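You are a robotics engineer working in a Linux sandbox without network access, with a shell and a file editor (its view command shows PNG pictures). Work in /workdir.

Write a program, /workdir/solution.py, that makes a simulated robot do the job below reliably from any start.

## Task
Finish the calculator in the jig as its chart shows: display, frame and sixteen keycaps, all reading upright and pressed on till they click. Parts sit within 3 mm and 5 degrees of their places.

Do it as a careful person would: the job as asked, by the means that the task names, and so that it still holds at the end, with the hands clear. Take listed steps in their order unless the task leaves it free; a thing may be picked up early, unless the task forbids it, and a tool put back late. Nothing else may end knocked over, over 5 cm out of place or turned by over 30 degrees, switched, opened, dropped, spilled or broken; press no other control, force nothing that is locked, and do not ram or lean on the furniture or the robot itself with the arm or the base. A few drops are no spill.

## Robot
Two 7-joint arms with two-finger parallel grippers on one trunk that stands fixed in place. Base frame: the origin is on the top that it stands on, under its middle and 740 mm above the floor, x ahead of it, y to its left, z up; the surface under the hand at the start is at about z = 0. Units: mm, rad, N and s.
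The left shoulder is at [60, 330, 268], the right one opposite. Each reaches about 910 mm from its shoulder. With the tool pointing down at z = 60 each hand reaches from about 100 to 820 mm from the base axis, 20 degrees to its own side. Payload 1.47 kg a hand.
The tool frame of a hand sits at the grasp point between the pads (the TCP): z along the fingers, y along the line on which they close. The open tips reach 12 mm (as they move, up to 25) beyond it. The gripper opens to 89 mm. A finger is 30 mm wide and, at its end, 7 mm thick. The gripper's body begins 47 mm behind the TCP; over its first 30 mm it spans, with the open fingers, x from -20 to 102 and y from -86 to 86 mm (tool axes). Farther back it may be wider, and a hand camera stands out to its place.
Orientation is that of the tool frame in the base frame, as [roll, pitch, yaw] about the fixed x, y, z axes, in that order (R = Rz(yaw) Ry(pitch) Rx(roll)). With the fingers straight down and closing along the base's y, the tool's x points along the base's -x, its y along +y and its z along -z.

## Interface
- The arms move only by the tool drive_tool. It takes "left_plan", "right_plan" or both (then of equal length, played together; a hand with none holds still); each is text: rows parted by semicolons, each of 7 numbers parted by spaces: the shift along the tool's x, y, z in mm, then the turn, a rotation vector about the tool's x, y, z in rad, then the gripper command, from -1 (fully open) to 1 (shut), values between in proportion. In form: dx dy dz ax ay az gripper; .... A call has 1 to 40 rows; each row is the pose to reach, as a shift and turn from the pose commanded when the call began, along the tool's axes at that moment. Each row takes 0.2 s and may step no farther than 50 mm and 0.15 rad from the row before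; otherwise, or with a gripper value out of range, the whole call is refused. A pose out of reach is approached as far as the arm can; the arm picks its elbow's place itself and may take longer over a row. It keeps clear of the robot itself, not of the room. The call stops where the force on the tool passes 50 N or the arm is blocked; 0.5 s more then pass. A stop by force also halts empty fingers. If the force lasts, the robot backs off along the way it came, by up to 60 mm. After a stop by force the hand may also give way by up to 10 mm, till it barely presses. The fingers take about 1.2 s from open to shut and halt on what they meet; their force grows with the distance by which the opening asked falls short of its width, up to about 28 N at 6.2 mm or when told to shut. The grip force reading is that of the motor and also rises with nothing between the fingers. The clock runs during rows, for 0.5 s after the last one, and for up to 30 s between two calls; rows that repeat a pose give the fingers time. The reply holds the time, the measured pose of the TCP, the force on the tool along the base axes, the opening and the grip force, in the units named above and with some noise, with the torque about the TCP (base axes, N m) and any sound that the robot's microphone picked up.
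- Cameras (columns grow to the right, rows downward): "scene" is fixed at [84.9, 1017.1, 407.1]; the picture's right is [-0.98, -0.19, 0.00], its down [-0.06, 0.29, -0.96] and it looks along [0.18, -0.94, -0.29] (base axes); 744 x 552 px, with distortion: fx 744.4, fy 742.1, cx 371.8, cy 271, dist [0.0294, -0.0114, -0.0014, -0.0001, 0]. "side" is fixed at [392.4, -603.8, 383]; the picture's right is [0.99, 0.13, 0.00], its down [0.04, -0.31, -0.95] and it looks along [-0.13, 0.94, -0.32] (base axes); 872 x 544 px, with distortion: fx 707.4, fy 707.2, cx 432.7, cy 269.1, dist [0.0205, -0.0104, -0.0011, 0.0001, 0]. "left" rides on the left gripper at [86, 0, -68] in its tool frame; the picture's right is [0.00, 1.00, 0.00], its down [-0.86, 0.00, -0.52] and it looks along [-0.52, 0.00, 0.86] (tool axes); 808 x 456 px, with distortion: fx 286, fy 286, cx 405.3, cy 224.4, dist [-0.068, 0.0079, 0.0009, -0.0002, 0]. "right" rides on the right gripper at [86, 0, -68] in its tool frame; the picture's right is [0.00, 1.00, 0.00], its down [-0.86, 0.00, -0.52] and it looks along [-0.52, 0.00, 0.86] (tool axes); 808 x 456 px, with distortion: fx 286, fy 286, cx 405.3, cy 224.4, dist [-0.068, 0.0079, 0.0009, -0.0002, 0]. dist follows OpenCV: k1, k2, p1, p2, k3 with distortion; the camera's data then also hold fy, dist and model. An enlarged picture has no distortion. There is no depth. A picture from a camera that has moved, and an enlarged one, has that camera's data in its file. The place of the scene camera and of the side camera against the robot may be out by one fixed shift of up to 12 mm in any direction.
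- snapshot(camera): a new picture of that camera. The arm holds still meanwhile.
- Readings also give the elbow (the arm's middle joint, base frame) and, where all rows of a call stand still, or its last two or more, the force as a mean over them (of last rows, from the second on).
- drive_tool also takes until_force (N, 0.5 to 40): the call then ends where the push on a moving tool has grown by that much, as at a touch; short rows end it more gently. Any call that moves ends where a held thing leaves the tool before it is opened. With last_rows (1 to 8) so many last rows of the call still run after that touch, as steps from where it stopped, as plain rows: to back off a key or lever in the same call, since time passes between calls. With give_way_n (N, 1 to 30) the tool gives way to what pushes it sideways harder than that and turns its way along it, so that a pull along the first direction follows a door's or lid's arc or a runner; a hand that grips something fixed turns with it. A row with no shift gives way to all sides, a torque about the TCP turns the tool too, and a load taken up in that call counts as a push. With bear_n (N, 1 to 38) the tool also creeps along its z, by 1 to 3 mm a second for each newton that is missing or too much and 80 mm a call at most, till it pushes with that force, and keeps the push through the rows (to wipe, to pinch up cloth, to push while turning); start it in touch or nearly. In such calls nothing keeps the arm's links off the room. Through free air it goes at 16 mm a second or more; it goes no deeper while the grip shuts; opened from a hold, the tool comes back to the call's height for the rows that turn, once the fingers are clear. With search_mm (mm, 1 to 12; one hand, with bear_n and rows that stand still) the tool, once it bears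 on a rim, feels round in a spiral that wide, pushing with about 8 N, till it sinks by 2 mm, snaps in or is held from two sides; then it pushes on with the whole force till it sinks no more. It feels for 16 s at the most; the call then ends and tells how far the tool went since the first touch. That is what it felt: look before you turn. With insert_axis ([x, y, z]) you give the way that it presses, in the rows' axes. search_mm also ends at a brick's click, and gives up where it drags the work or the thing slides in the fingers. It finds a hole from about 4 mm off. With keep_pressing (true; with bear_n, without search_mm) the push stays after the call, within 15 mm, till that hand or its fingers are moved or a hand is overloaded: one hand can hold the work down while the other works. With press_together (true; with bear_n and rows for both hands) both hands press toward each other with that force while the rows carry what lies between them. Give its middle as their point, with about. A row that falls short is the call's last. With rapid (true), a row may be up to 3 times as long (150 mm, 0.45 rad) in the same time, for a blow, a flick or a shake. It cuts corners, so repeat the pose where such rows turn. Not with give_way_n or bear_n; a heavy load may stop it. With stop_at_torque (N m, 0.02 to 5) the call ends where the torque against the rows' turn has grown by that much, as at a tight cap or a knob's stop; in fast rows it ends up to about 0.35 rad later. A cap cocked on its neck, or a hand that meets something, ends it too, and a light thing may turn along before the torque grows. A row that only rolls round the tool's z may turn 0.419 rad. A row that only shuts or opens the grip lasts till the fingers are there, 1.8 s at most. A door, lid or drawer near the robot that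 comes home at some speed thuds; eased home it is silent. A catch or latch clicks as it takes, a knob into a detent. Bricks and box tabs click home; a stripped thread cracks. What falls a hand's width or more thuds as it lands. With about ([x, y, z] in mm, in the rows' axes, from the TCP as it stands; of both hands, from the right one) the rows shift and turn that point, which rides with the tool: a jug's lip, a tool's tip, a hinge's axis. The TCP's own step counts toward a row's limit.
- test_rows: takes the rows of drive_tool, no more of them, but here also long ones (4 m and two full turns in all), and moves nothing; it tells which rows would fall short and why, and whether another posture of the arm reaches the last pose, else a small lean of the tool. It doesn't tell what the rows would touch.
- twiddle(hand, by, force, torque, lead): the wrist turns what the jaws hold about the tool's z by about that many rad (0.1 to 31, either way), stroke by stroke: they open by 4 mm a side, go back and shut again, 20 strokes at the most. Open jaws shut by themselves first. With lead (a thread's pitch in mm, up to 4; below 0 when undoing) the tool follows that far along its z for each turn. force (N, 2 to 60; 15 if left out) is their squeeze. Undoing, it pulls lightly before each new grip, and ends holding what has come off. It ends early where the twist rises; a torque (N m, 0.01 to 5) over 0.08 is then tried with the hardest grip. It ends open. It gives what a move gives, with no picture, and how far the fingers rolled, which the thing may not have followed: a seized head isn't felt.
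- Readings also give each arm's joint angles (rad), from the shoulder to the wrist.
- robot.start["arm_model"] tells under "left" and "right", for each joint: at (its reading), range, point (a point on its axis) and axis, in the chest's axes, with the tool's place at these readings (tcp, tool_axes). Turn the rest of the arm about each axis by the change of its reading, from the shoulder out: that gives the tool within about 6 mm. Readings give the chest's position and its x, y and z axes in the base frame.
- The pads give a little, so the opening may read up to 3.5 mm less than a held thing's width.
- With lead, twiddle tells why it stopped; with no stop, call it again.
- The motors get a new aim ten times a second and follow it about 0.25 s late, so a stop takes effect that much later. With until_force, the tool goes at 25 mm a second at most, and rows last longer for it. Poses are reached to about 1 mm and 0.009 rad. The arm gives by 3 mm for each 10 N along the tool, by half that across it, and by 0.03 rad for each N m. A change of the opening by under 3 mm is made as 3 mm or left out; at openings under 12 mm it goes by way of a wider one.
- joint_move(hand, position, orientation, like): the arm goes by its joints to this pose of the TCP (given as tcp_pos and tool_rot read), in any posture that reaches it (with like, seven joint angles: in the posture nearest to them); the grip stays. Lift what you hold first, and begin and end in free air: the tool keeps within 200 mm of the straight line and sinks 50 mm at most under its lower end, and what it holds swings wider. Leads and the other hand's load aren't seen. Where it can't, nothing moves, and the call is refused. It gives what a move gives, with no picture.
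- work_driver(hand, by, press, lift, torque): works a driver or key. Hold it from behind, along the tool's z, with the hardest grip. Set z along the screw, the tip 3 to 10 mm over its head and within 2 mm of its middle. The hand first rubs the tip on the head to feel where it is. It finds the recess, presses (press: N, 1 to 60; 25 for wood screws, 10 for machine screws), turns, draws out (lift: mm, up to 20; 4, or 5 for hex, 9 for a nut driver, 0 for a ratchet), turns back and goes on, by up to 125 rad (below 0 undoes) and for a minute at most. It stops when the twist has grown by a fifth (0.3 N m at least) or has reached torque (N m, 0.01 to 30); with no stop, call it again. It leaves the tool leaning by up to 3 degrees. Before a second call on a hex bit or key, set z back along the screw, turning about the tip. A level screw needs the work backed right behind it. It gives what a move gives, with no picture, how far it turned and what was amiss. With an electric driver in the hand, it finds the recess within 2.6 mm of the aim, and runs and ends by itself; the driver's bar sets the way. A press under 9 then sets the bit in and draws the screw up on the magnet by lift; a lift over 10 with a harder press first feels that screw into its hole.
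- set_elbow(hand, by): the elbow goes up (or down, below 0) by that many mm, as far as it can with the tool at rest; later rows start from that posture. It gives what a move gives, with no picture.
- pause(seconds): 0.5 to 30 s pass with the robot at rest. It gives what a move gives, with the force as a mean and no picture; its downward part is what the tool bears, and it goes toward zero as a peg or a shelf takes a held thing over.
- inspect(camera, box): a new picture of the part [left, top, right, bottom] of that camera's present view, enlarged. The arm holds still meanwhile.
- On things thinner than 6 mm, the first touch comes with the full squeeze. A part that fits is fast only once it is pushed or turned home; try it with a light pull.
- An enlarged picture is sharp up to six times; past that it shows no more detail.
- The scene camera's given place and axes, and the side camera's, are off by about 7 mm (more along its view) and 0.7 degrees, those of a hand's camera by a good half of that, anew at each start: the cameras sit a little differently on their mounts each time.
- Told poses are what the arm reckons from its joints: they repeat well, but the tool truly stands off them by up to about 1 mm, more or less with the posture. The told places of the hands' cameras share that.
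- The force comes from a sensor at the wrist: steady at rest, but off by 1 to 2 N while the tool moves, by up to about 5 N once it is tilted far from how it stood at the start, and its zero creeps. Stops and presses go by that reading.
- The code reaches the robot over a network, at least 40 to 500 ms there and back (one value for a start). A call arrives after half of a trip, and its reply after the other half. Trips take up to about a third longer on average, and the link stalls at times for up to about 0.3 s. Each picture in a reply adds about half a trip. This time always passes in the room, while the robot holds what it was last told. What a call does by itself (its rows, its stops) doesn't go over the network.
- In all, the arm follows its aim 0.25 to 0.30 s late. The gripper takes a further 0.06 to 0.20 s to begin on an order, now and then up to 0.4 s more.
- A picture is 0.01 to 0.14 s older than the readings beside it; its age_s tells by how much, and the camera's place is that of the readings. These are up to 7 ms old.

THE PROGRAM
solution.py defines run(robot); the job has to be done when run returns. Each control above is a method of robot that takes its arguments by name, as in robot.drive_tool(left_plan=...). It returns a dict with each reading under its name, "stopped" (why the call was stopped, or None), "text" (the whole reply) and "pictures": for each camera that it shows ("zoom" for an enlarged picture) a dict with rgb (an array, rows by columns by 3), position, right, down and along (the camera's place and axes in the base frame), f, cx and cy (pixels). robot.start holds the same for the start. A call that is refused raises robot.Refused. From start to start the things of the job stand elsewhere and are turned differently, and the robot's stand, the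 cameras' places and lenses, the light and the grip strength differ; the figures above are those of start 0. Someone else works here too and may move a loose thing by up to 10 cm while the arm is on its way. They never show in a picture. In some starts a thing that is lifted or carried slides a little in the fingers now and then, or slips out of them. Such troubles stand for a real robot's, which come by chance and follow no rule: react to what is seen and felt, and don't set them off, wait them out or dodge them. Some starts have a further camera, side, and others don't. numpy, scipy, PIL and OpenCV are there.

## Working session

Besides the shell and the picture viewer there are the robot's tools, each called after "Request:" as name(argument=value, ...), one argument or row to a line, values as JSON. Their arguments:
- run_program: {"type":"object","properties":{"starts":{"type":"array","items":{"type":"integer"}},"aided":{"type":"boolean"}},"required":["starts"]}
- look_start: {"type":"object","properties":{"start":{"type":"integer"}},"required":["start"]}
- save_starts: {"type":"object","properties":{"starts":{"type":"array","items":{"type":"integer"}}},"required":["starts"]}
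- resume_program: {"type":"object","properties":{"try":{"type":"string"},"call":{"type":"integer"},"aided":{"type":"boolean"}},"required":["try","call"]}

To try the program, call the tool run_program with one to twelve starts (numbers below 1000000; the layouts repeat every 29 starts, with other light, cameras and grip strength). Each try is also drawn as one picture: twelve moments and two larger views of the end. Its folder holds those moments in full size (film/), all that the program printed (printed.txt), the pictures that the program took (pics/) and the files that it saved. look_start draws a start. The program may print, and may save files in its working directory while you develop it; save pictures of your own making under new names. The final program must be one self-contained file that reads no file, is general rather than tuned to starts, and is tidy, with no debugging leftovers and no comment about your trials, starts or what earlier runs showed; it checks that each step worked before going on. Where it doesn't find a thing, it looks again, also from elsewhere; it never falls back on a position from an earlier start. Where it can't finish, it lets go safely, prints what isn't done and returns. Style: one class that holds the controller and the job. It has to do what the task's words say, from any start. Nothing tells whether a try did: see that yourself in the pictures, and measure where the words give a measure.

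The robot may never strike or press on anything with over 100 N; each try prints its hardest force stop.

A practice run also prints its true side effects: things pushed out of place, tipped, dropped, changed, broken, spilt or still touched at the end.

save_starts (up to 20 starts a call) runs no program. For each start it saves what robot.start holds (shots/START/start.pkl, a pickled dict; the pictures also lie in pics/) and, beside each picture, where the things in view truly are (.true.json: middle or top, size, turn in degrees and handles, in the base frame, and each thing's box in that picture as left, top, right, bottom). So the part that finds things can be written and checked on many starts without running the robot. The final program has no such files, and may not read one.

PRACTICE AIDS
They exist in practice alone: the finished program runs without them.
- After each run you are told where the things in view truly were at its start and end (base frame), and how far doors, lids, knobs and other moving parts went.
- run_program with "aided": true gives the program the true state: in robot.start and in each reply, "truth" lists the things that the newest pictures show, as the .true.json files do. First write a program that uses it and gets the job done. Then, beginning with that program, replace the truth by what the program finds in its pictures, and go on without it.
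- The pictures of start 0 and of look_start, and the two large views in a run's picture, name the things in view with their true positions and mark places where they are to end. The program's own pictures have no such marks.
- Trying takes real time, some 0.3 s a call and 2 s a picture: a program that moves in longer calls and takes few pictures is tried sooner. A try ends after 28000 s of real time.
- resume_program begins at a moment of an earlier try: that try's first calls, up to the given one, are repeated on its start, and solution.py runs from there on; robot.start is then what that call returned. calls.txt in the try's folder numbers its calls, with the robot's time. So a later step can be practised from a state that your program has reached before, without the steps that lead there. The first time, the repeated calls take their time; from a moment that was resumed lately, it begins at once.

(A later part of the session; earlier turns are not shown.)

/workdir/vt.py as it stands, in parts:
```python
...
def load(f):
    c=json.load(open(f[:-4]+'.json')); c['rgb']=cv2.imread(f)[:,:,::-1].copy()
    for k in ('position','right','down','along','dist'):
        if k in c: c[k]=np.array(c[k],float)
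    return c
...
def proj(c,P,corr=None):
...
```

View /workdir/pics/m1.png

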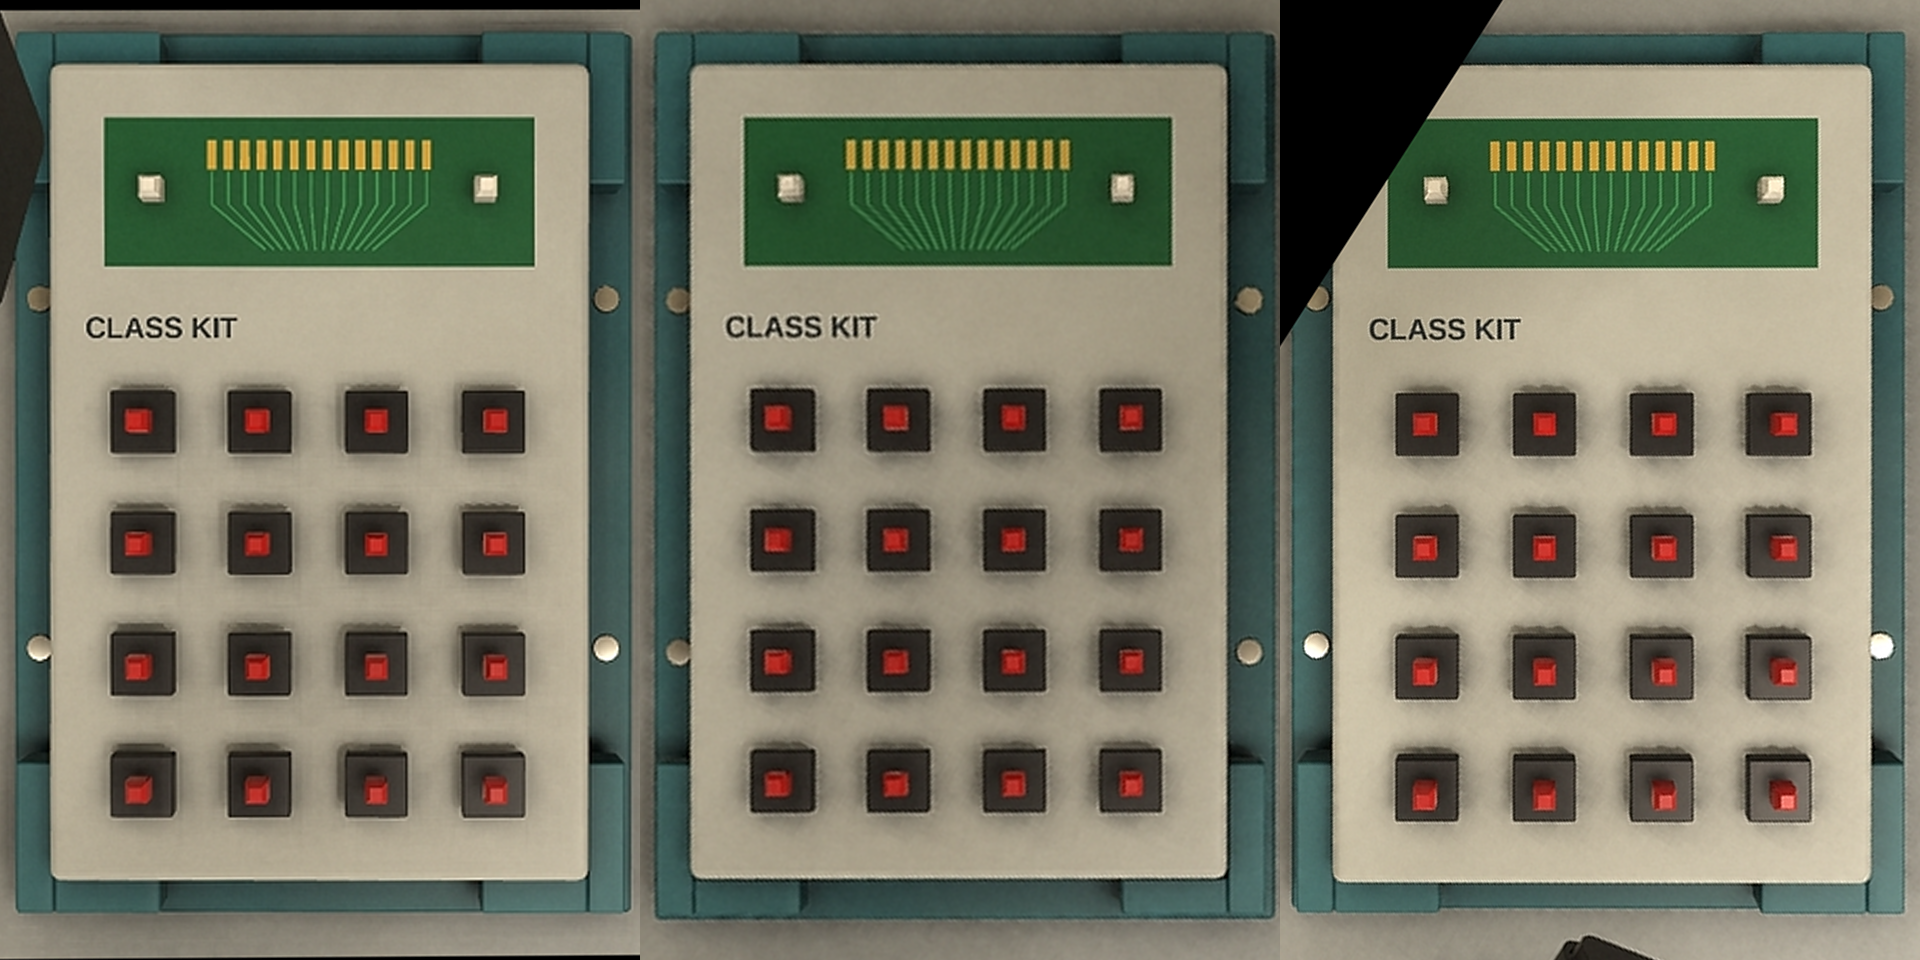

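```bash
cd /workdir && cat > base.py <<'E'
import numpy as np, time, pickle
from scipy.spatial.transform import Rotation as Rot
def rpy(r): return Rot.from_euler('xyz',r).as_matrix()
def down(yaw,pitch=0.0):
    return Rot.from_euler('z',yaw).as_matrix()@np.diag([-1.,1,-1])@Rot.from_euler('y',pitch).as_matrix()
def rodr(a,t):
    K=np.array([[0,-a[2],a[1]],[a[2],0,-a[0]],[-a[1],a[0],0]]); return np.eye(3)+np.sin(t)*K+(1-np.cos(t))*K@K
def fk(m,q,chest=np.array([0,0,268.])):
    R=np.eye(3);p=np.zeros(3);P=[];A=[]
    for a,c,d in zip(np.array(m['axis']),np.array(m['point']),np.array(q)-m['at']):
        a=a/np.linalg.norm(a)
        P.append(R@c+p+chest);A.append(R@a)
        Q=rodr(a,d); p=p+R@(c-Q@c); R=R@Q
    return R@m['tcp']+p+chest,R@np.array(m['tool_axes']).T,np.array(P),np.array(A)
def ik(m,p,R,q0,it=80):
    q=np.array(q0,float); lo,hi=np.array(m['range']).T
    for i in range(it):
        t,T,P,A=fk(m,q)
        e=np.r_[(p-t)/300,Rot.from_matrix(R@T.T).as_rotvec()]
        J=np.vstack([np.cross(A,t-P).T/300,A.T])
        Ji=J.T@np.linalg.inv(J@J.T+1e-4*np.eye(6))
        d=Ji@e
        if i<it-15: d+=(np.eye(7)-Ji@J)@(np.array([0,0,-q[2],0,0,0,0])*0.3)
        q=np.clip(q+d*min(1,0.4/(abs(d).max()+1e-9)),lo+.03,hi-.03)
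    return q,np.linalg.norm(e)
class B:
    def __init__(s,robot):
        s.r=robot; s.o=robot.start; s.g={'left':-1,'right':-1}; s.n=0; s.m=robot.start.get('arm_model')
        s.cmd={h:s.pose(h) for h in ('left','right')}
    def pose(s,h): return np.array(s.o[h+'_tcp_pos'],float),rpy(s.o[h+'_tool_rot'])
    def q(s,h): return np.array(s.o[h+'_joint angles'])
    def rows(s,h,p,R,g,step=45,hold=0):
        p0,R0=s.cmd[h]
        d=R0.T@(np.array(p,float)-p0); a=Rot.from_matrix(R0.T@R).as_rotvec()
        n=int(max(1,np.ceil(np.linalg.norm(d)/step),np.ceil(np.linalg.norm(a)/0.14)))
        fr=[(i+1)/n for i in range(n)]+[1]*hold
        return ';'.join(' '.join('%.4f'%v for v in [*(d*f),*(a*f),g]) for f in fr)
    def rep(s,h,what,t):
        extra=[l for l in s.o['text'].split('\n') if not l.startswith(('left_','right_','chest','time_s','left joints','right joints'))]
        print(what,h,'->',s.o[h+'_tcp_pos'],s.o[h+'_tool_rot'],'F',s.o[h+'_ft_force'],'w',s.o[h+'_width'],s.o[h+'_grip_force'],'q',s.o[h+'_joint angles'],'t',s.o['time_s'],'real %.1f'%(time.time()-t),extra)
    def go(s,h,p,R=None,g=None,step=45,hold=0,**kw):
        if R is None: R=s.cmd[h][1]
        if g is not None: s.g[h]=g
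        t=time.time()
        s.o=s.r.drive_tool(**{h+'_plan':s.rows(h,p,R,s.g[h],step,hold)},**kw)
        s.cmd[h]=(np.array(p,float),R)
        if s.o['stopped'] or kw or 'measured' in s.o['text'] or np.linalg.norm(s.pose(h)[0]-p)>4: s.cmd[h]=s.pose(h)
        s.rep(h,'go %s %s'%(np.round(p,1),kw or ''),t)
        return s.o
    def jm(s,h,p,R,like=None):
        t=time.time()
        kw={} if like is None else dict(like=[float(v) for v in like])
        try:
            s.o=s.r.joint_move(hand=h,position=[float(v) for v in p],orientation=Rot.from_matrix(R).as_euler('xyz').tolist(),**kw)
        except s.r.Refused as e:
            print('jm refused',p,e); return False
        s.cmd[h]=(np.array(p,float),R); s.rep(h,'jm %s'%np.round(p,1),t); return True
    def nat(s,h,p,R):
        sh=np.array([60,330 if h=='left' else -330]); a=np.arctan2(*(np.array(p[:2])-sh)[::-1]); sg=-1 if h=='left' else 1
        yaw=np.arctan2(R[1,0],R[0,0])
        q7=(a-yaw+np.pi)%(2*np.pi)-np.pi
        return ik(s.m[h],np.array(p,float),R,[sg*a,0.2,0,1.2,0,1.0,sg*q7])
    def jn(s,h,p,R):
        q,e=s.nat(h,p,R)
        if e>0.01: print('no ik',p,e,q.round(2))
        return s.jm(h,p,R,q)
    def test(s,h,p,R,g=None):
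        t=time.time()
        o=s.r.test_rows(**{h+'_plan':s.rows(h,p,R,s.g[h] if g is None else g)})
        print('test',h,np.round(p),'%.1fs'%(time.time()-t),o['text'].replace('\n',' | '))
        return o
    def save(s,name,o=None):
        pickle.dump(o or s.o,open(name+'.pkl','wb'))
E
python3 - <<'E'
from base import *
s=pickle.load(open('shots/0/start.pkl','rb'))
class R: start=s
b=B(R)
for h in ('left','right'):
    t,T,P,A=fk(b.m[h],np.zeros(7)); print(t.round(1),T.round(2),P.round(1),A.round(2))
    print(b.q(h),b.nat(h,*b.pose(h)))
    for yaw in (0.5,2,-2): print(b.nat(h,[350,150,50],down(yaw)))
E
cat > probe3.py <<'E'
def run(robot):
    b=B(robot)
    b.jn('left',[60,700,300],down(np.pi*1.5))
    b.jn('right',[250,0,200],down(np.pi))
    b.go('right',[250,0,200],g=0.2,hold=3)
    for x in (140,110,90,70,50): b.test('right',[x,0,10],down(np.pi))
    b.jn('right',[250,250,200],down(np.pi))
    for r in (160,130,110,90,76):
        a=-0.9
        b.test('right',[60+r*np.cos(a),330+r*np.sin(a),10],down(np.pi+a))
        b.test('right',[60+r*np.cos(a),330+r*np.sin(a),10],down(np.pi+a,-0.25))
    robot.snapshot(camera='scene')
    b.jn('right',[330,-350,250],down(np.pi))
    b.jn('left',[300,330,100],down(np.pi))
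    b.go('left',[300,330,100],g=0.2,hold=3)
    for r in (200,160,130,110,90,76):
        for p in (0,-0.25,-0.5):
            b.test('left',[60+r,330,10],down(np.pi,p))
    # profile pictures of the hand
    b.jn('left',[350,200,120],down(np.pi))
    for yaw in (np.pi,np.pi/2):
        for g in (-1,-0.1,0.4,1):
            b.go('left',[350,200,120],down(yaw),g=g,hold=6)
            robot.inspect(camera='side',box=[260,0,620,300])
    robot.snapshot(camera='side')
    robot.inspect(camera='side',box=[0,280,240,460])
E
cat base.py probe3.py > solution.py
```

```text
[ -41.1  330.  1150.3] [[-1.  0.  0.]
 [-0. -1. -0.]
 [ 0. -0.  1.]] [[  60.   330.   268. ]
 [  60.   330.   268. ]
 [  60.   330.   561. ]
 [ 112.5  330.   561. ]
 [  35.   330.   903.5]
 [  35.   330.   903.5]
 [ -41.   330.  1000.5]] [[ 0.  0. -1.]
 [-0.  1.  0.]
 [ 0. -0. -1.]
 [-0.  1. -0.]
 [ 0.  0. -1.]
 [-0.  1. -0.]
 [-0.  0. -1.]]
[-0.899 -0.445  0.332  2.08   0.141  1.485  2.531] (array([-4.67936120e-01, -4.15625064e-01,  2.44518053e-07,  2.08326623e+00,
       -6.10046076e-04,  1.47361337e+00,  2.67429500e+00]), np.float64(3.835380122826431e-16))
(array([ 5.55388315e-01, -5.36901023e-02, -1.04388551e-09,  2.70907341e+00,
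       -1.86994450e-04,  4.86138190e-01, -2.08607008e+00]), np.float64(1.3130703211174315e-15))
(array([ 5.55462761e-01, -5.39204256e-02,  6.64067667e-10,  2.70934066e+00,
       -1.87093773e-04,  4.86101426e-01, -5.85995535e-01]), np.float64(1.3071359997126358e-15))
(array([ 5.55720359e-01, -5.37283634e-02,  6.55649088e-09,  2.70911777e+00,
       -1.86622320e-04,  4.86132244e-01,  1.69744695e+00]), np.float64(1.490580772750329e-15))
[ -41.  -330.  1150.4] [[-1.  0.  0.]
 [-0. -1.  0.]
 [ 0.  0.  1.]] [[  60.  -330.   268. ]
 [  60.  -330.   268. ]
 [  60.  -330.   561.1]
 [ 112.5 -330.   561. ]
 [  35.  -330.   903.5]
 [  35.  -330.   903.5]
 [ -40.9 -330.  1000.6]] [[ 0.  0.  1.]
 [ 0.  1.  0.]
 [ 0.  0.  1.]
 [-0.  1. -0.]
 [ 0. -0.  1.]
 [-0.  1. -0.]
 [ 0.  0.  1.]]
[ 0.819  0.127  0.073  1.543 -0.009  1.471 -2.251] (array([ 8.83730518e-01,  1.27841850e-01, -4.17369938e-10,  1.54143508e+00,
        3.05884828e-04,  1.47180555e+00, -2.25954091e+00]), np.float64(4.590956561510847e-16))
(array([ 1.02717181e+00,  5.32706557e-01, -2.82484055e-08,  1.85591630e+00,
       -1.43116672e-04,  7.52917160e-01, -2.61440603e+00]), np.float64(4.3743028098675824e-16))
(array([ 1.02722070e+00,  5.32787414e-01, -1.77405982e-08,  1.85578147e+00,
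       -1.42816245e-04,  7.52971136e-01,  2.16882796e+00]), np.float64(9.731570880478516e-16))
(array([ 1.02726531e+00,  5.32656232e-01, -8.16563338e-09,  1.85600014e+00,
       -1.42966781e-04,  7.52883909e-01, -1.14312617e-01]), np.float64(3.2058429145193803e-16))
```

Request:
run_program(
  starts=[0],
)

```text
start 0: the program ran to its end; ended at 48 s after 60 calls; force stops 0; side effects: none; picture: runs/006_start0/film.png
truly, at the start (base frame, mm): display module middle [477.0, 355.0, 6.0], turned 62.0 degrees; display frame middle [477.0, -14.0, 7.0], turned -87.0 degrees; seven keycap middle [138.0, 227.0, 7.0], turned 8.0 degrees; eight keycap middle [138.0, 79.0, 7.0], turned 131.0 degrees; nine keycap middle [205.0, 371.0, 7.0], turned -93.0 degrees; divide keycap middle [189.0, 203.0, 7.0], turned -43.0 degrees; four keycap middle [136.0, 267.0, 7.0], turned -174.0 degrees; five keycap middle [403.0, 302.0, 7.0], turned -178.0 degrees; six keycap middle [290.0, 355.0, 7.0], turned 154.0 degrees; times keycap middle [505.0, 181.0, 7.0], turned 163.0 degrees; one keycap middle [243.0, 16.0, 7.0], turned -77.0 degrees; two keycap middle [313.0, 285.0, 7.0], turned -30.0 degrees; three keycap middle [187.0, 287.0, 7.0], turned -32.0 degrees; minus keycap middle [337.0, 39.0, 7.0], turned 155.0 degrees; clear keycap middle [301.0, -43.0, 7.0], turned 42.0 degrees; zero keycap middle [334.0, 325.0, 7.0], turned -80.0 degrees
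truly, at the end (base frame, mm): display module middle [477.0, 355.0, 6.0], turned 62.0 degrees; display frame middle [477.0, -14.0, 7.0], turned -87.0 degrees; seven keycap middle [138.0, 227.0, 7.0], turned 8.0 degrees; eight keycap middle [138.0, 79.0, 7.0], turned 131.0 degrees; nine keycap middle [205.0, 371.0, 7.0], turned -93.0 degrees; divide keycap middle [189.0, 203.0, 7.0], turned -43.0 degrees; four keycap middle [136.0, 267.0, 7.0], turned -174.0 degrees; five keycap middle [403.0, 302.0, 7.0], turned -178.0 degrees; six keycap middle [290.0, 355.0, 7.0], turned 154.0 degrees; times keycap middle [505.0, 181.0, 7.0], turned 163.0 degrees; one keycap middle [243.0, 16.0, 7.0], turned -77.0 degrees; two keycap middle [313.0, 285.0, 7.0], turned -30.0 degrees; three keycap middle [187.0, 287.0, 7.0], turned -32.0 degrees; minus keycap middle [337.0, 39.0, 7.0], turned 155.0 degrees; clear keycap middle [301.0, -43.0, 7.0], turned 42.0 degrees; zero keycap middle [334.0, 325.0, 7.0], turned -80.0 degrees
 10] 0.3s left hand would fall short: row 3, 4 (row 3: the arm would meet the robot's body; short by 8.0 mm and 0.017 rad; no clear posture reaches the last pose from here; it does with the tool turned by [-0.175, 0.192, 0.052] rad about the base axes)
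test left [150 330  10] 0.1s every row is in reach
test left [136 330  10] 0.2s left hand would fall short: row 3, 4, 5 (row 3: joint 2, 4 at its end (1 is at the shoulder); short by 27.0 mm and 0.0 rad; no clear posture reaches the last pose from here)
test left [136 330  10] 0.2s left hand would fall short: row 4, 5 (row 4: the arm would meet the robot's body; short by 31.0 mm and 0.035 rad; no clear posture reaches the last pose from here)
test left [136 330  10] 0.3s left hand would fall short: row 5 (row 5: the arm would meet the robot's body; short by 22.0 mm and 0.052 rad; no clear posture reaches the last pose from here; it does with the tool turned by [0.0, 0.524, 0.0] rad about the base axes)
jm [350 200 120] left -> [349.8, 200.9, 119.7] [3.141, 0.0, -0.002] F [0.0, 0.0, -0.2] w 35.9 0.0 q [0.403, -0.349, 0.016, 2.731, 0.009, 0.761, 0.41] t 23.8 real 0.7 []
go [350 200 120]  left -> [349.9, 200.1, 119.6] [3.141, 0.0, -0.002] F [0.1, 0.1, 0.0] w 88.9 0.0 q [0.405, -0.347, 0.017, 2.73, 0.01, 0.759, 0.412] t 27.4 real 1.2 []
go [350 200 120]  left -> [349.9, 200.1, 119.5] [3.141, 0.0, -0.002] F [0.1, 0.0, -0.1] w 48.9 0.1 q [0.403, -0.347, 0.017, 2.73, 0.01, 0.759, 0.412] t 30.1 real 0.7 []
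go [350 200 120]  left -> [349.9, 200.1, 119.5] [3.141, 0.0, -0.002] F [0.1, 0.1, -0.1] w 26.8 0.1 q [0.403, -0.347, 0.017, 2.73, 0.01, 0.759, 0.412] t 32.6 real 0.7 []
go [350 200 120]  left -> [349.9, 199.9, 120.5] [3.141, 0.0, -0.002] F [0.1, 0.0, -0.2] w 0.0 22.4 q [0.403, -0.349, 0.017, 2.728, 0.01, 0.763, 0.412] t 35.3 real 0.8 []
go [350 200 120]  left -> [349.8, 199.8, 120.1] [-3.138, 0.0, -1.567] F [0.1, 0.0, 0.0] w 88.9 0.0 q [0.637, -0.36, -0.223, 2.73, -0.115, 0.763, -1.058] t 39.6 real 1.1 []
go [350 200 120]  left -> [349.8, 199.8, 120.1] [-3.138, 0.0, -1.567] F [0.1, -0.1, -0.1] w 48.9 0.1 q [0.637, -0.36, -0.222, 2.73, -0.115, 0.763, -1.058] t 42.3 real 0.7 []
go [350 200 120]  left -> [349.8, 199.8, 120.1] [-3.138, 0.0, -1.567] F [0.1, 0.0, 0.0] w 26.8 0.1 q [0.637, -0.36, -0.222, 2.73, -0.115, 0.763, -1.058] t 44.7 real 0.8 []
go [350 200 120]  left -> [349.8, 199.8, 120.1] [-3.138, 0.0, -1.567] F [0.0, 0.0, 0.0] w 0.0 22.9 q [0.637, -0.36, -0.222, 2.73, -0.115, 0.763, -1.058] t 47.2 real 0.7 []
```

```bash
cd /workdir && head -44 runs/006_start0/printed.txt | cut -c1-330; cat > sheet.py <<'E'
import cv2,numpy as np,glob,sys
# sheet.py out cols width files...
out,cols,w=sys.argv[1],int(sys.argv[2]),int(sys.argv[3]); fs=sys.argv[4:]
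ims=[]
for f in fs:
    i=cv2.imread(f); i=cv2.resize(i,(w,int(w*i.shape[0]/i.shape[1])),interpolation=cv2.INTER_AREA)
    cv2.putText(i,f.split('/')[-1][:-4],(5,16),0,0.55,(0,255,255),2); ims.append(i)
while len(ims)%cols: ims.append(ims[0]*0)
rows=[]
for k in range(0,len(ims),cols):
    h=max(i.shape[0] for i in ims[k:k+cols])
    rows.append(np.hstack([np.pad(i,((0,h-i.shape[0]),(0,0),(0,0))) for i in ims[k:k+cols]]))
cv2.imwrite(out,np.vstack(rows))
E
python3 sheet.py pics/m1.png 3 600 $(ls runs/006_start0/pics/*.png | grep -v 000_)
```

```text
jm [ 60 700 300] left -> [59.6, 700.0, 299.7] [3.139, 0.003, 1.573] F [0.3, 0.2, -0.1] w 88.9 0.0 q [-1.517, -0.367, -0.047, 2.197, -0.016, 1.314, 0.016] t 3.7 real 1.1 []
jm [250   0 200] right -> [250.1, 0.4, 200.5] [3.138, 0.0, -0.002] F [-0.2, 0.3, 0.4] w 88.9 0.1 q [1.0, -0.264, 0.047, 2.396, 0.012, 1.011, 1.04] t 8.2 real 1.4 []
go [250   0 200]  right -> [250.0, 0.3, 200.5] [3.138, 0.0, -0.002] F [-0.2, 0.3, 0.2] w 35.9 0.1 q [1.0, -0.264, 0.049, 2.396, 0.012, 1.011, 1.04] t 10.4 real 1.0 []
test right [140   0  10] 0.1s every row is in reach
test right [110   0  10] 0.1s every row is in reach
test right [90  0 10] 0.1s every row is in reach
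test right [70  0 10] 0.3s right hand would fall short: row 6 (row 6: the arm would meet the robot's body; short by 12.0 mm and 0.0 rad; no clear posture reaches the last pose from here; it does with the tool turned by [-0.192, 0.192, 0.0] rad about the base axes)
test right [50  0 10] 0.3s right hand would fall short: row 7 (row 7: the arm would meet the robot's body; short by 29.0 mm and 0.0 rad; no clear posture reaches the last pose from here)
jm [250 250 200] right -> [249.7, 250.4, 199.3] [-3.138, 0.002, 0.0] F [-0.2, 0.6, 0.1] w 35.9 0.1 q [1.237, 0.503, 0.021, 1.445, -0.007, 1.194, 1.26] t 12.6 real 0.7 []
test right [159. 205.  10.] 0.2s right hand would fall short: row 4, 5, 6, 7 (row 4: the arm would meet the other arm; short by 23.0 mm and 0.105 rad; another posture of the arm reaches the last pose)
test right [159. 205.  10.] 0.1s every row is in reach
test right [141. 228.  10.] 0.3s right hand would fall short: row 3, 4, 5, 6, 7 (row 3: the arm would meet the other arm; short by 28.0 mm and 0.105 rad; another posture of the arm reaches the last pose)
test right [141. 228.  10.] 0.1s every row is in reach
test right [128. 244.  10.] 0.2s right hand would fall short: row 2, 3, 4, 5, 6, 7 (row 2: the arm would meet the other arm; short by 28.0 mm and 0.105 rad; no clear posture reaches the last pose from here; it does with the tool turned by [0.035, 0.262, 0.0] rad about the base axes)
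test right [128. 244.  10.] 0.1s every row is in reach
test right [116. 260.  10.] 0.3s right hand would fall short: row 1, 2, 3, 4, 5, 6, 7 (row 1: the arm would meet the other arm; short by 10.0 mm and 0.035 rad; no clear posture reaches the last pose from here; it does with the tool turned by [0.052, 0.524, 0.0] rad about the base axes)
test right [116. 260.  10.] 0.2s right hand would fall short: row 2, 3, 4, 5, 6, 7 (row 2: the arm would meet the other arm; short by 25.0 mm and 0.105 rad; no clear posture reaches the last pose from here; it does with the tool turned by [0.035, 0.262, 0.052] rad about the base axes)
test right [107. 270.  10.] 0.2s right hand would fall short: row 1, 2, 3, 4, 5, 6, 7 (row 1: the arm would meet the other arm; short by 14.0 mm and 0.052 rad; no clear posture reaches the last pose from here)
test right [107. 270.  10.] 0.3s right hand would fall short: row 1, 2, 3, 4, 5, 6, 7 (row 1: the arm would meet the other arm; short by 4.0 mm and 0.017 rad; no clear posture reaches the last pose from here; it does with the tool turned by [0.07, 0.506, 0.087] rad about the base axes)
jm [ 330 -350  250] right -> [329.7, -350.3, 250.2] [3.14, 0.002, 0.002] F [-0.6, 0.2, 0.3] w 35.9 0.2 q [-0.072, -0.726, -0.002, 2.59, -0.003, 1.279, -0.073] t 15.7 real 0.8 []
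jm [300 330 100] left -> [299.8, 329.9, 99.3] [-3.14, 0.0, -0.003] F [0.0, 0.1, 0.1] w 88.9 0.1 q [-0.002, -0.639, 0.003, 2.998, 0.0, 0.782, -0.002] t 18.3 real 1.0 []
go [300 330 100]  left -> [299.8, 330.2, 99.6] [3.141, 0.0, -0.002] F [0.0, -0.1, -0.1] w 35.9 0.1 q [-0.002, -0.641, 0.002, 2.997, 0.002, 0.784, -0.003] t 20.7 real 1.0 []
test left [260 330  10] 0.1s every row is in reach
test left [260 330  10] 0.1s every row is in reach
test left [260 330  10] 0.1s every row is in reach
test left [220 330  10] 0.2s left hand would fall short: row 3 (row 3: the arm would meet the robot's body; short by 30.0 mm and 0.0 rad; another posture of the arm reaches the last pose)
test left [220 330  10] 0.1s every row is in reach
test left [220 330  10] 0.1s every row is in reach
test left [190 330  10] 0.2s left hand would fall short: row 3, 4 (row 3: joint 4 at its end (1 is at the shoulder); short by 24.0 mm and 0.0 rad; another posture of the arm reaches the last pose)
test left [190 330  10] 0.2s every row is in reach
test left [190 330  10] 0.1s every row is in reach
test left [170 330  10] 0.2s left hand would fall short: row 3, 4 (row 3: the arm would meet the robot's body; short by 38.0 mm and 0.0 rad; no clear posture reaches the last pose from here; it does with the tool turned by [0.0, 0.262, 0.0] rad about the base axes)
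test left [170 330  10] 0.2s left hand would fall short: row 4 (row 4: the arm would meet the robot's body; short by 10.0 mm and 0.017 rad; another posture of the arm reaches the last pose)
test left [170 330  10] 0.1s every row is in reach
test left [150 330  10] 0.2s left hand would fall short: row 2, 3, 4 (row 2: joint 4 at its end (1 is at the shoulder); short by 7.0 mm and 0.0 rad; no clear posture reaches the last pose from here; it does with the tool turned by [0.0, 0.524, 0.0] rad about the base axes)
test left [150 330  10] 0.3s left hand would fall short: row 3, 4 (row 3: the arm would meet the robot's body; short by 8.0 mm and 0.017 rad; no clear posture reaches the last pose from here; it does with the tool turned by [-0.175, 0.192, 0.052] rad about the base axes)
test left [150 330  10] 0.1s every row is in reach
test left [136 330  10] 0.2s left hand would fall short: row 3, 4, 5 (row 3: joint 2, 4 at its end (1 is at the shoulder); short by 27.0 mm and 0.0 rad; no clear posture reaches the last pose from here)
test left [136 330  10] 0.2s left hand would fall short: row 4, 5 (row 4: the arm would meet the robot's body; short by 31.0 mm and 0.035 rad; no clear posture reaches the last pose from here)
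test left [136 330  10] 0.3s left hand would fall short: row 5 (row 5: the arm would meet the robot's body; short by 22.0 mm and 0.052 rad; no clear posture reaches the last pose from here; it does with the tool turned by [0.0, 0.524, 0.0] rad about the base axes)
jm [350 200 120] left -> [349.8, 200.9, 119.7] [3.141, 0.0, -0.002] F [0.0, 0.0, -0.2] w 35.9 0.0 q [0.403, -0.349, 0.016, 2.731, 0.009, 0.761, 0.41] t 23.8 real 0.7 []
go [350 200 120]  left -> [349.9, 200.1, 119.6] [3.141, 0.0, -0.002] F [0.1, 0.1, 0.0] w 88.9 0.0 q [0.405, -0.347, 0.017, 2.73, 0.01, 0.759, 0.412] t 27.4 real 1.2 []
go [350 200 120]  left -> [349.9, 200.1, 119.5] [3.141, 0.0, -0.002] F [0.1, 0.0, -0.1] w 48.9 0.1 q [0.403, -0.347, 0.017, 2.73, 0.01, 0.759, 0.412] t 30.1 real 0.7 []
go [350 200 120]  left -> [349.9, 200.1, 119.5] [3.141, 0.0, -0.002] F [0.1, 0.1, -0.1] w 26.8 0.1 q [0.403, -0.347, 0.017, 2.73, 0.01, 0.759, 0.412] t 32.6 real 0.7 []
```

View /workdir/pics/m1.png

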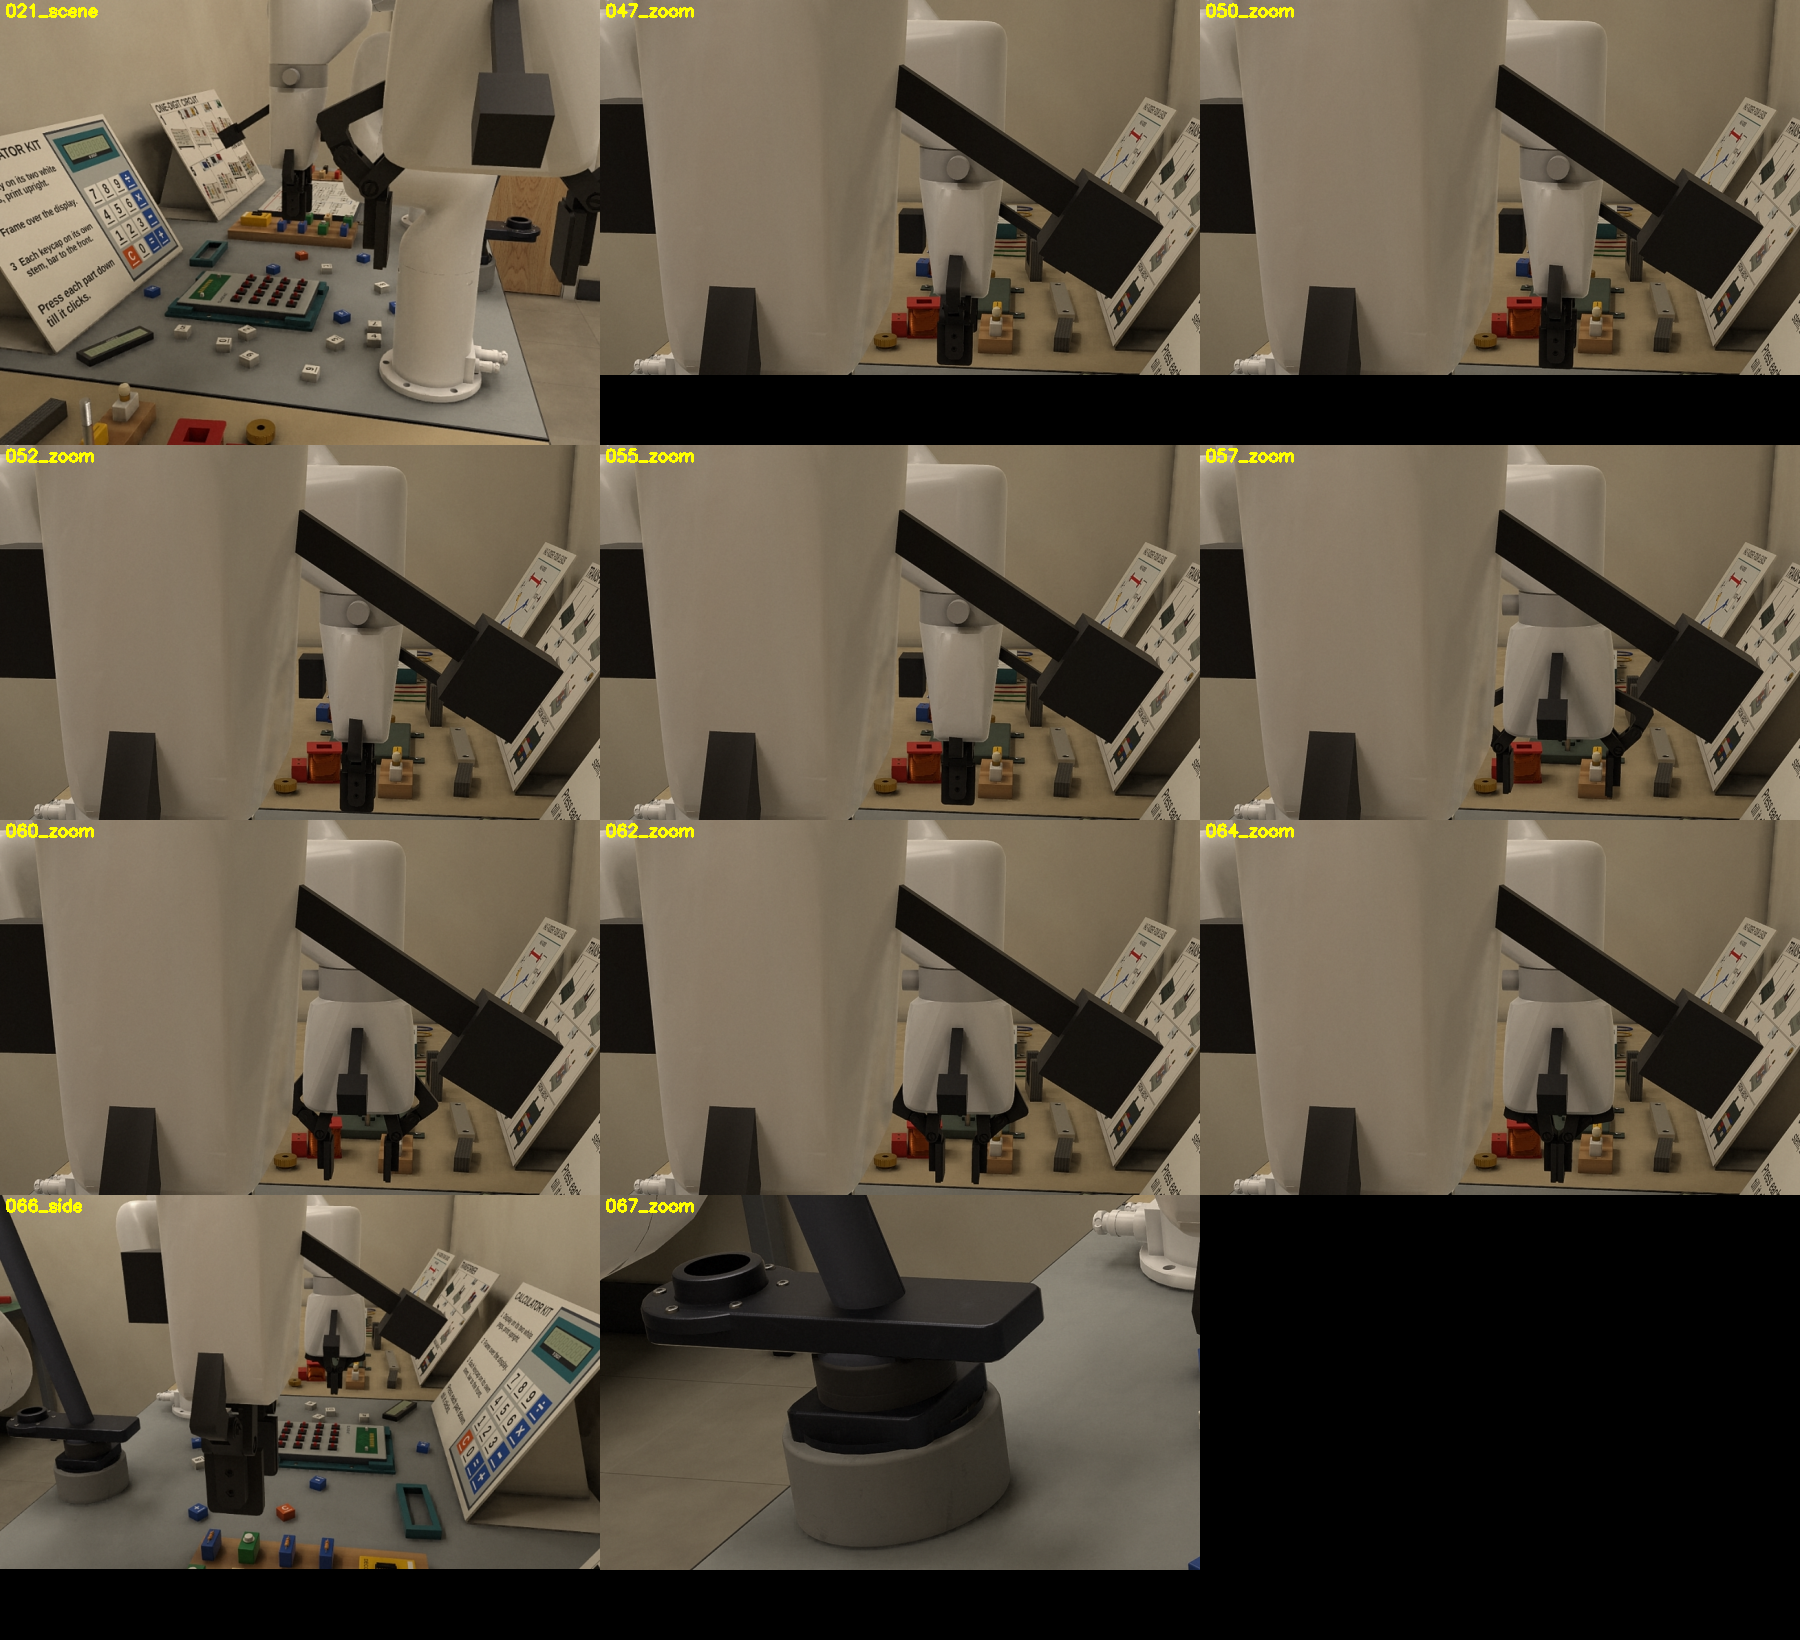

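```bash
cd /workdir && cat > prof.py <<'E'
from vt import *
def plane(c,o,eu,ev,ur,vr,s,grid=20):
    u=np.arange(ur[0],ur[1],1/s); v=np.arange(vr[1],vr[0],-1/s)
    U,V=np.meshgrid(u,v); P=np.array(o)+U[...,None]*np.array(eu)+V[...,None]*np.array(ev)
    m=proj(c,P).astype(np.float32); im=cv2.remap(c['rgb'],m[...,0],m[...,1],cv2.INTER_CUBIC)
    im=(255*(im/255.)**0.6).astype(np.uint8); g=im.copy()
    for a in range(int(np.ceil(ur[0]/grid)*grid),int(ur[1]),grid):
        x=int((a-ur[0])*s); cv2.line(g,(x,0),(x,g.shape[0]),(0,255,0)); cv2.putText(im,str(a),(x-10,12),0,0.35,(255,0,0))
    for a in range(int(np.ceil(vr[0]/grid)*grid),int(vr[1]),grid):
        y=int((vr[1]-a)*s); cv2.line(g,(0,y),(g.shape[1],y),(0,255,0)); cv2.putText(im,str(a),(0,y),0,0.35,(255,0,0))
    return cv2.addWeighted(im,0.8,g,0.2,0)
if __name__=='__main__':
    d='runs/006_start0/pics/'
    ims=[plane(load(d+n+'_zoom.png'),[350,200,120],[1,0,0],[0,0,1],(-100,100),(-40,300),2.2) for n in ['052','057','060','062']]
    p=plane(load(d+'067_zoom.png'),[0,0,0],[1,0,0],[0,0,1],(-150,150),(-40,160),2.9)
    a=np.hstack(ims); p=np.pad(p,((0,0),(0,a.shape[1]-p.shape[1]),(0,0)))
    cv2.imwrite('pics/m1.png',np.vstack([a,p])[:,:,::-1])
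E
python3 prof.py
```

```text
(no output)
```

View /workdir/pics/m1.png

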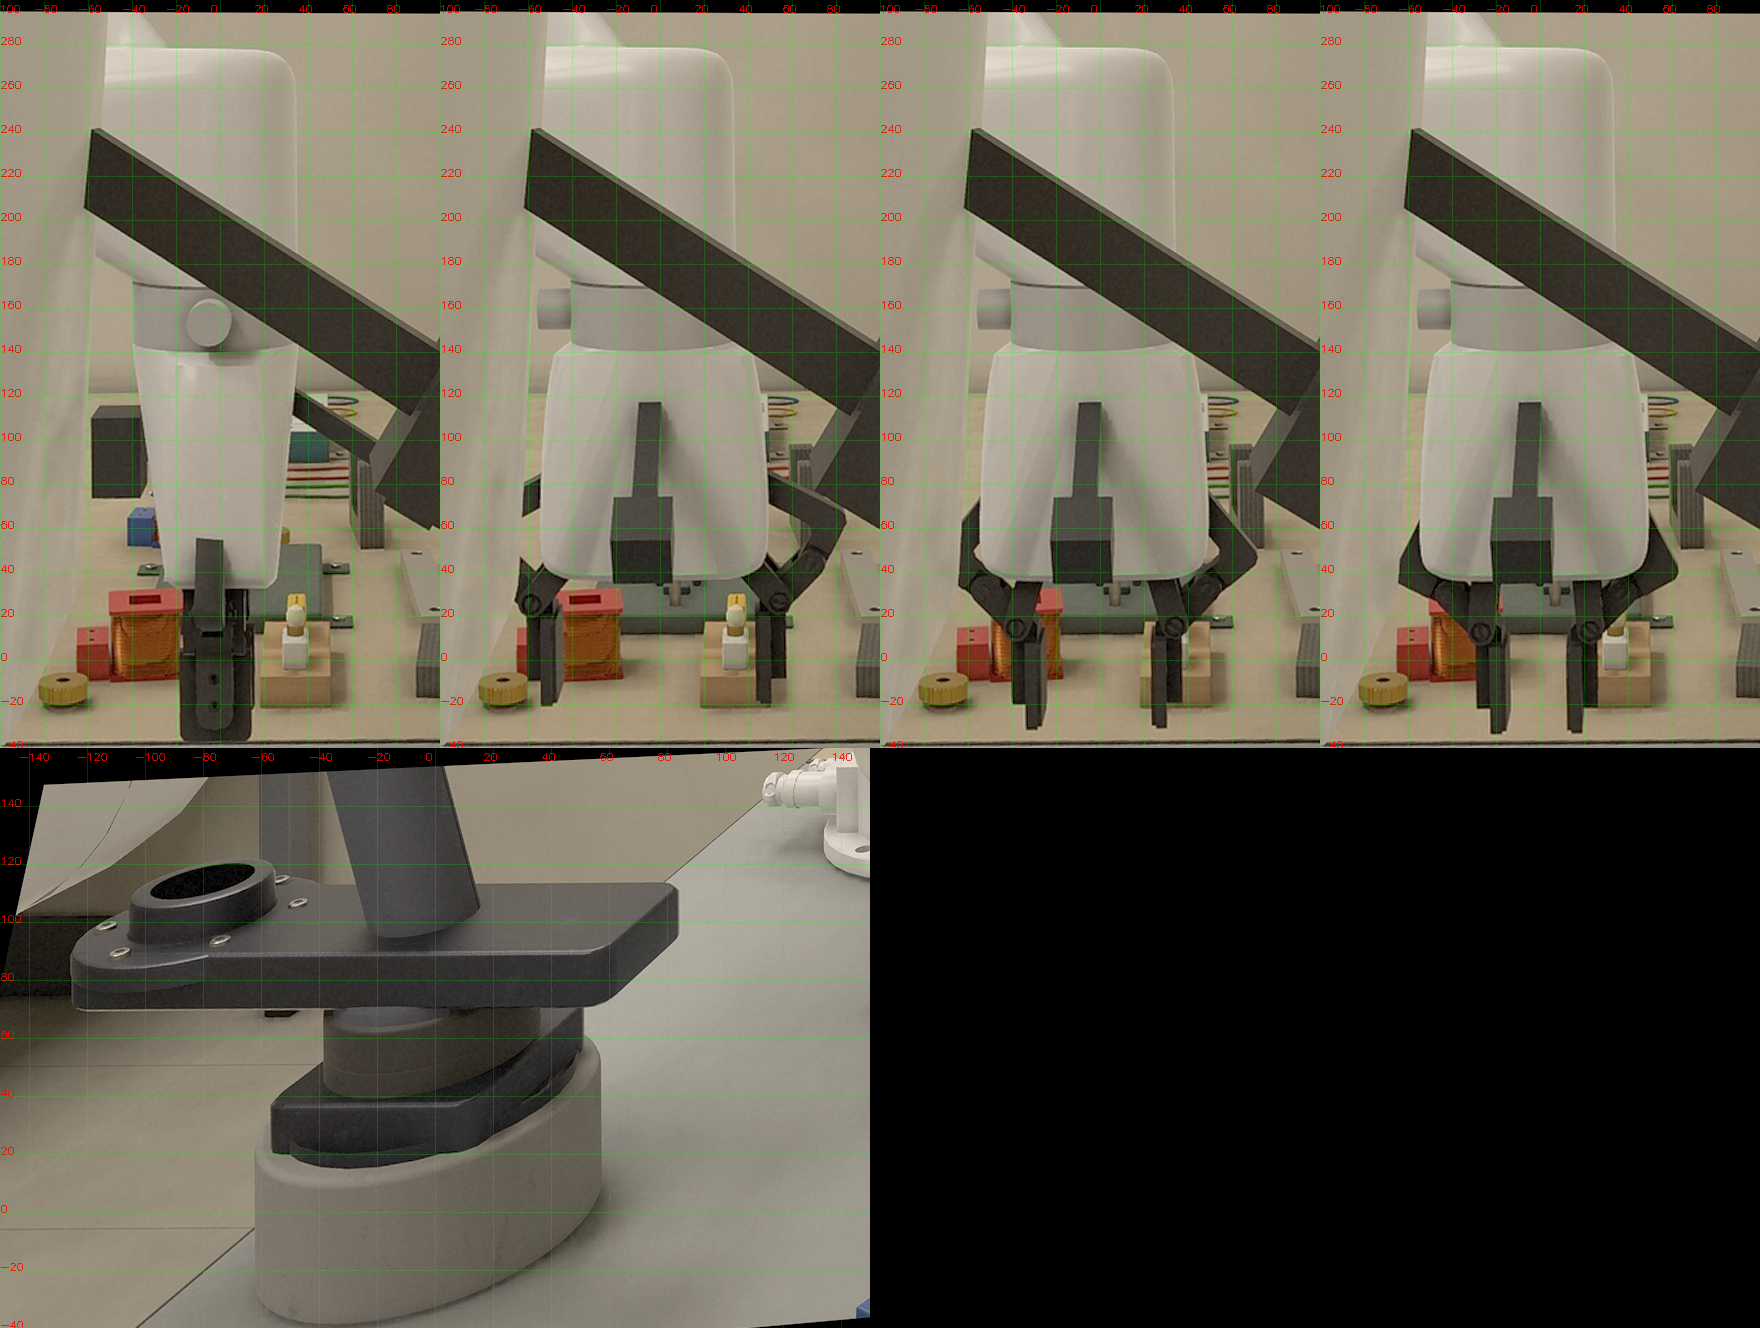

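```bash
cd /workdir && cat > cal.py <<'E'
import cv2
from scipy.optimize import least_squares
def axes(c): return np.stack([c['right'],c['down'],c['along']],1)
def proj(c,P,corr=None):
    R=axes(c); p=c['position']
    if corr is not None:
        p=p+R@corr[:3]; R=R@Rot.from_rotvec(corr[3:6]).as_matrix()
    q=(np.asarray(P,float)-p)@R; x=q[...,0]/q[...,2]; y=q[...,1]/q[...,2]
    return np.stack([c['cx']+c['f']*x,c['cy']+c['f']*y],-1)
def back(c,uv,z):
    d=np.c_[(uv-[c['cx'],c['cy']])/c['f'],np.ones(len(uv))]@axes(c).T
    return c['position']+d*((z-c['position'][2])/d[:,2:])
def reds(c):
    im=c['rgb'].astype(np.float32); r,g,b=im[...,0],im[...,1],im[...,2]
    m=((r-np.maximum(g,b))/(r+20)>0.35)&(g<1.6*b+10)
    n,l,st,ce=cv2.connectedComponentsWithStats(m.astype(np.uint8))
    return np.array([ce[i] for i in range(1,n) if 25<st[i,4]<900])
G=np.array([[1.5-i,1.5-j] for i in range(4) for j in range(4)])*[29,28]
def model(x):
    a=x[2];R=np.array([[np.cos(a),-np.sin(a)],[np.sin(a),np.cos(a)]])
    return np.c_[G@R.T+x[:2],np.full(16,x[3])]
def calib(cs,x0):
    x0=np.r_[x0,np.zeros(6)]; M=model(x0); pairs=[]
    for c in cs:
        uv=reds(c); P=back(c,uv,x0[3]); d=np.linalg.norm(P[:,None,:2]-M[None,:,:2],axis=2); k=d.min(1)<12
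        pairs.append((uv[k],d.argmin(1)[k]))
    def res(x):
        M=model(x); return np.concatenate([(proj(c,M[i],x[4:])-uv).ravel() for c,(uv,i) in zip(cs,pairs)])
    r=least_squares(res,x0,loss='soft_l1',f_scale=0.5); print('calib',r.x.round(4).tolist(),np.std(r.fun),[len(p[0]) for p in pairs])
    return r.x
CAM=np.array([86.,0,-68]); AL=np.array([-0.518,0,0.8554])
def viewpose(tgt,dist,yaw,pitch):
    R=down(yaw,pitch); c=np.array(tgt,float)-dist*(R@AL)
    return c-R@CAM,R
def zoom_at(robot,cam,c,P,half):
    uv=proj(c,np.array(P,float)); u,v=uv
    return robot.inspect(camera=cam,box=[int(u-half),int(v-half*0.6),int(u+half),int(v+half*0.6)])
E
cat > probe4.py <<'E'
def run(robot):
    b=B(robot); h='left'; pi=np.pi
    b.jn('right',[-50,-700,300],down(pi/2))
    cs=[]
    for yaw,pitch,dist in [(pi,0,210),(pi,0.5,210),(pi/2,0.5,200),(pi/2,0,180),(3*pi/2,0.0,180),(3*pi/2,0.5,260),(pi*0.3,0.2,200)]:
        b.jn(h,*viewpose([320,170,25],dist,yaw,pitch))
        cs.append(robot.inspect(camera=h,box=[165,89,645,359])['pictures']['zoom'])
    x=calib(cs,[307,170,0,27]); np.save('x.npy',x)
    for t,yaw in [((477,-14,14),pi/2),((477,355,11),-pi/2),((430,170,20),pi/2)]:
        b.jn(h,*viewpose(t,190,yaw,0.5)); robot.inspect(camera=h,box=[275,151,535,297])
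    # touch the table with shut fingers and at 19 mm
    b.jn(h,[250,330,90],down(pi))
    for g in (1,0.57,0.1):
        b.go(h,[240,330,40],g=g,hold=8); b.go(h,[240,330,15],step=1,until_force=3); b.go(h,[240,330,40])
    # touch board, stem
    M=model(x)
    b.go(h,[240,330,90],g=1,hold=5)
    for p in (M[0],M[15],M[0]+[28,-42,0]):
        b.go(h,[p[0],p[1],75]); b.go(h,[p[0],p[1],60]); b.go(h,[p[0],p[1],36],step=1,until_force=3); b.go(h,[p[0],p[1],75])
    b.go(h,[313,285,75],down(pi-np.radians(30)),g=0.3,hold=4)
    robot.inspect(camera=h,box=[305,170,505,320])
    b.go(h,[313,285,31]); b.go(h,[313,285,31],g=1,hold=5)
    b.go(h,[313,285,80]); robot.inspect(camera=h,box=[305,170,505,320])
    robot.snapshot(camera=h)
    c=robot.start['pictures']['side']
    R=down(pi)@Rot.from_euler('x',0).as_matrix()
    b.go(h,[350,100,200],down(pi/2))
    b.go(h,[380,-150,280],down(pi/2,1.5))
    zoom_at(robot,'side',c,b.pose(h)[0]+b.pose(h)[1][:,2]*24,50)
    b.go(h,[350,100,200],down(pi/2))
    b.go(h,[350,170,100],down(pi))
E
cat base.py cal.py probe4.py > solution.py
```

```text
(no output)
```

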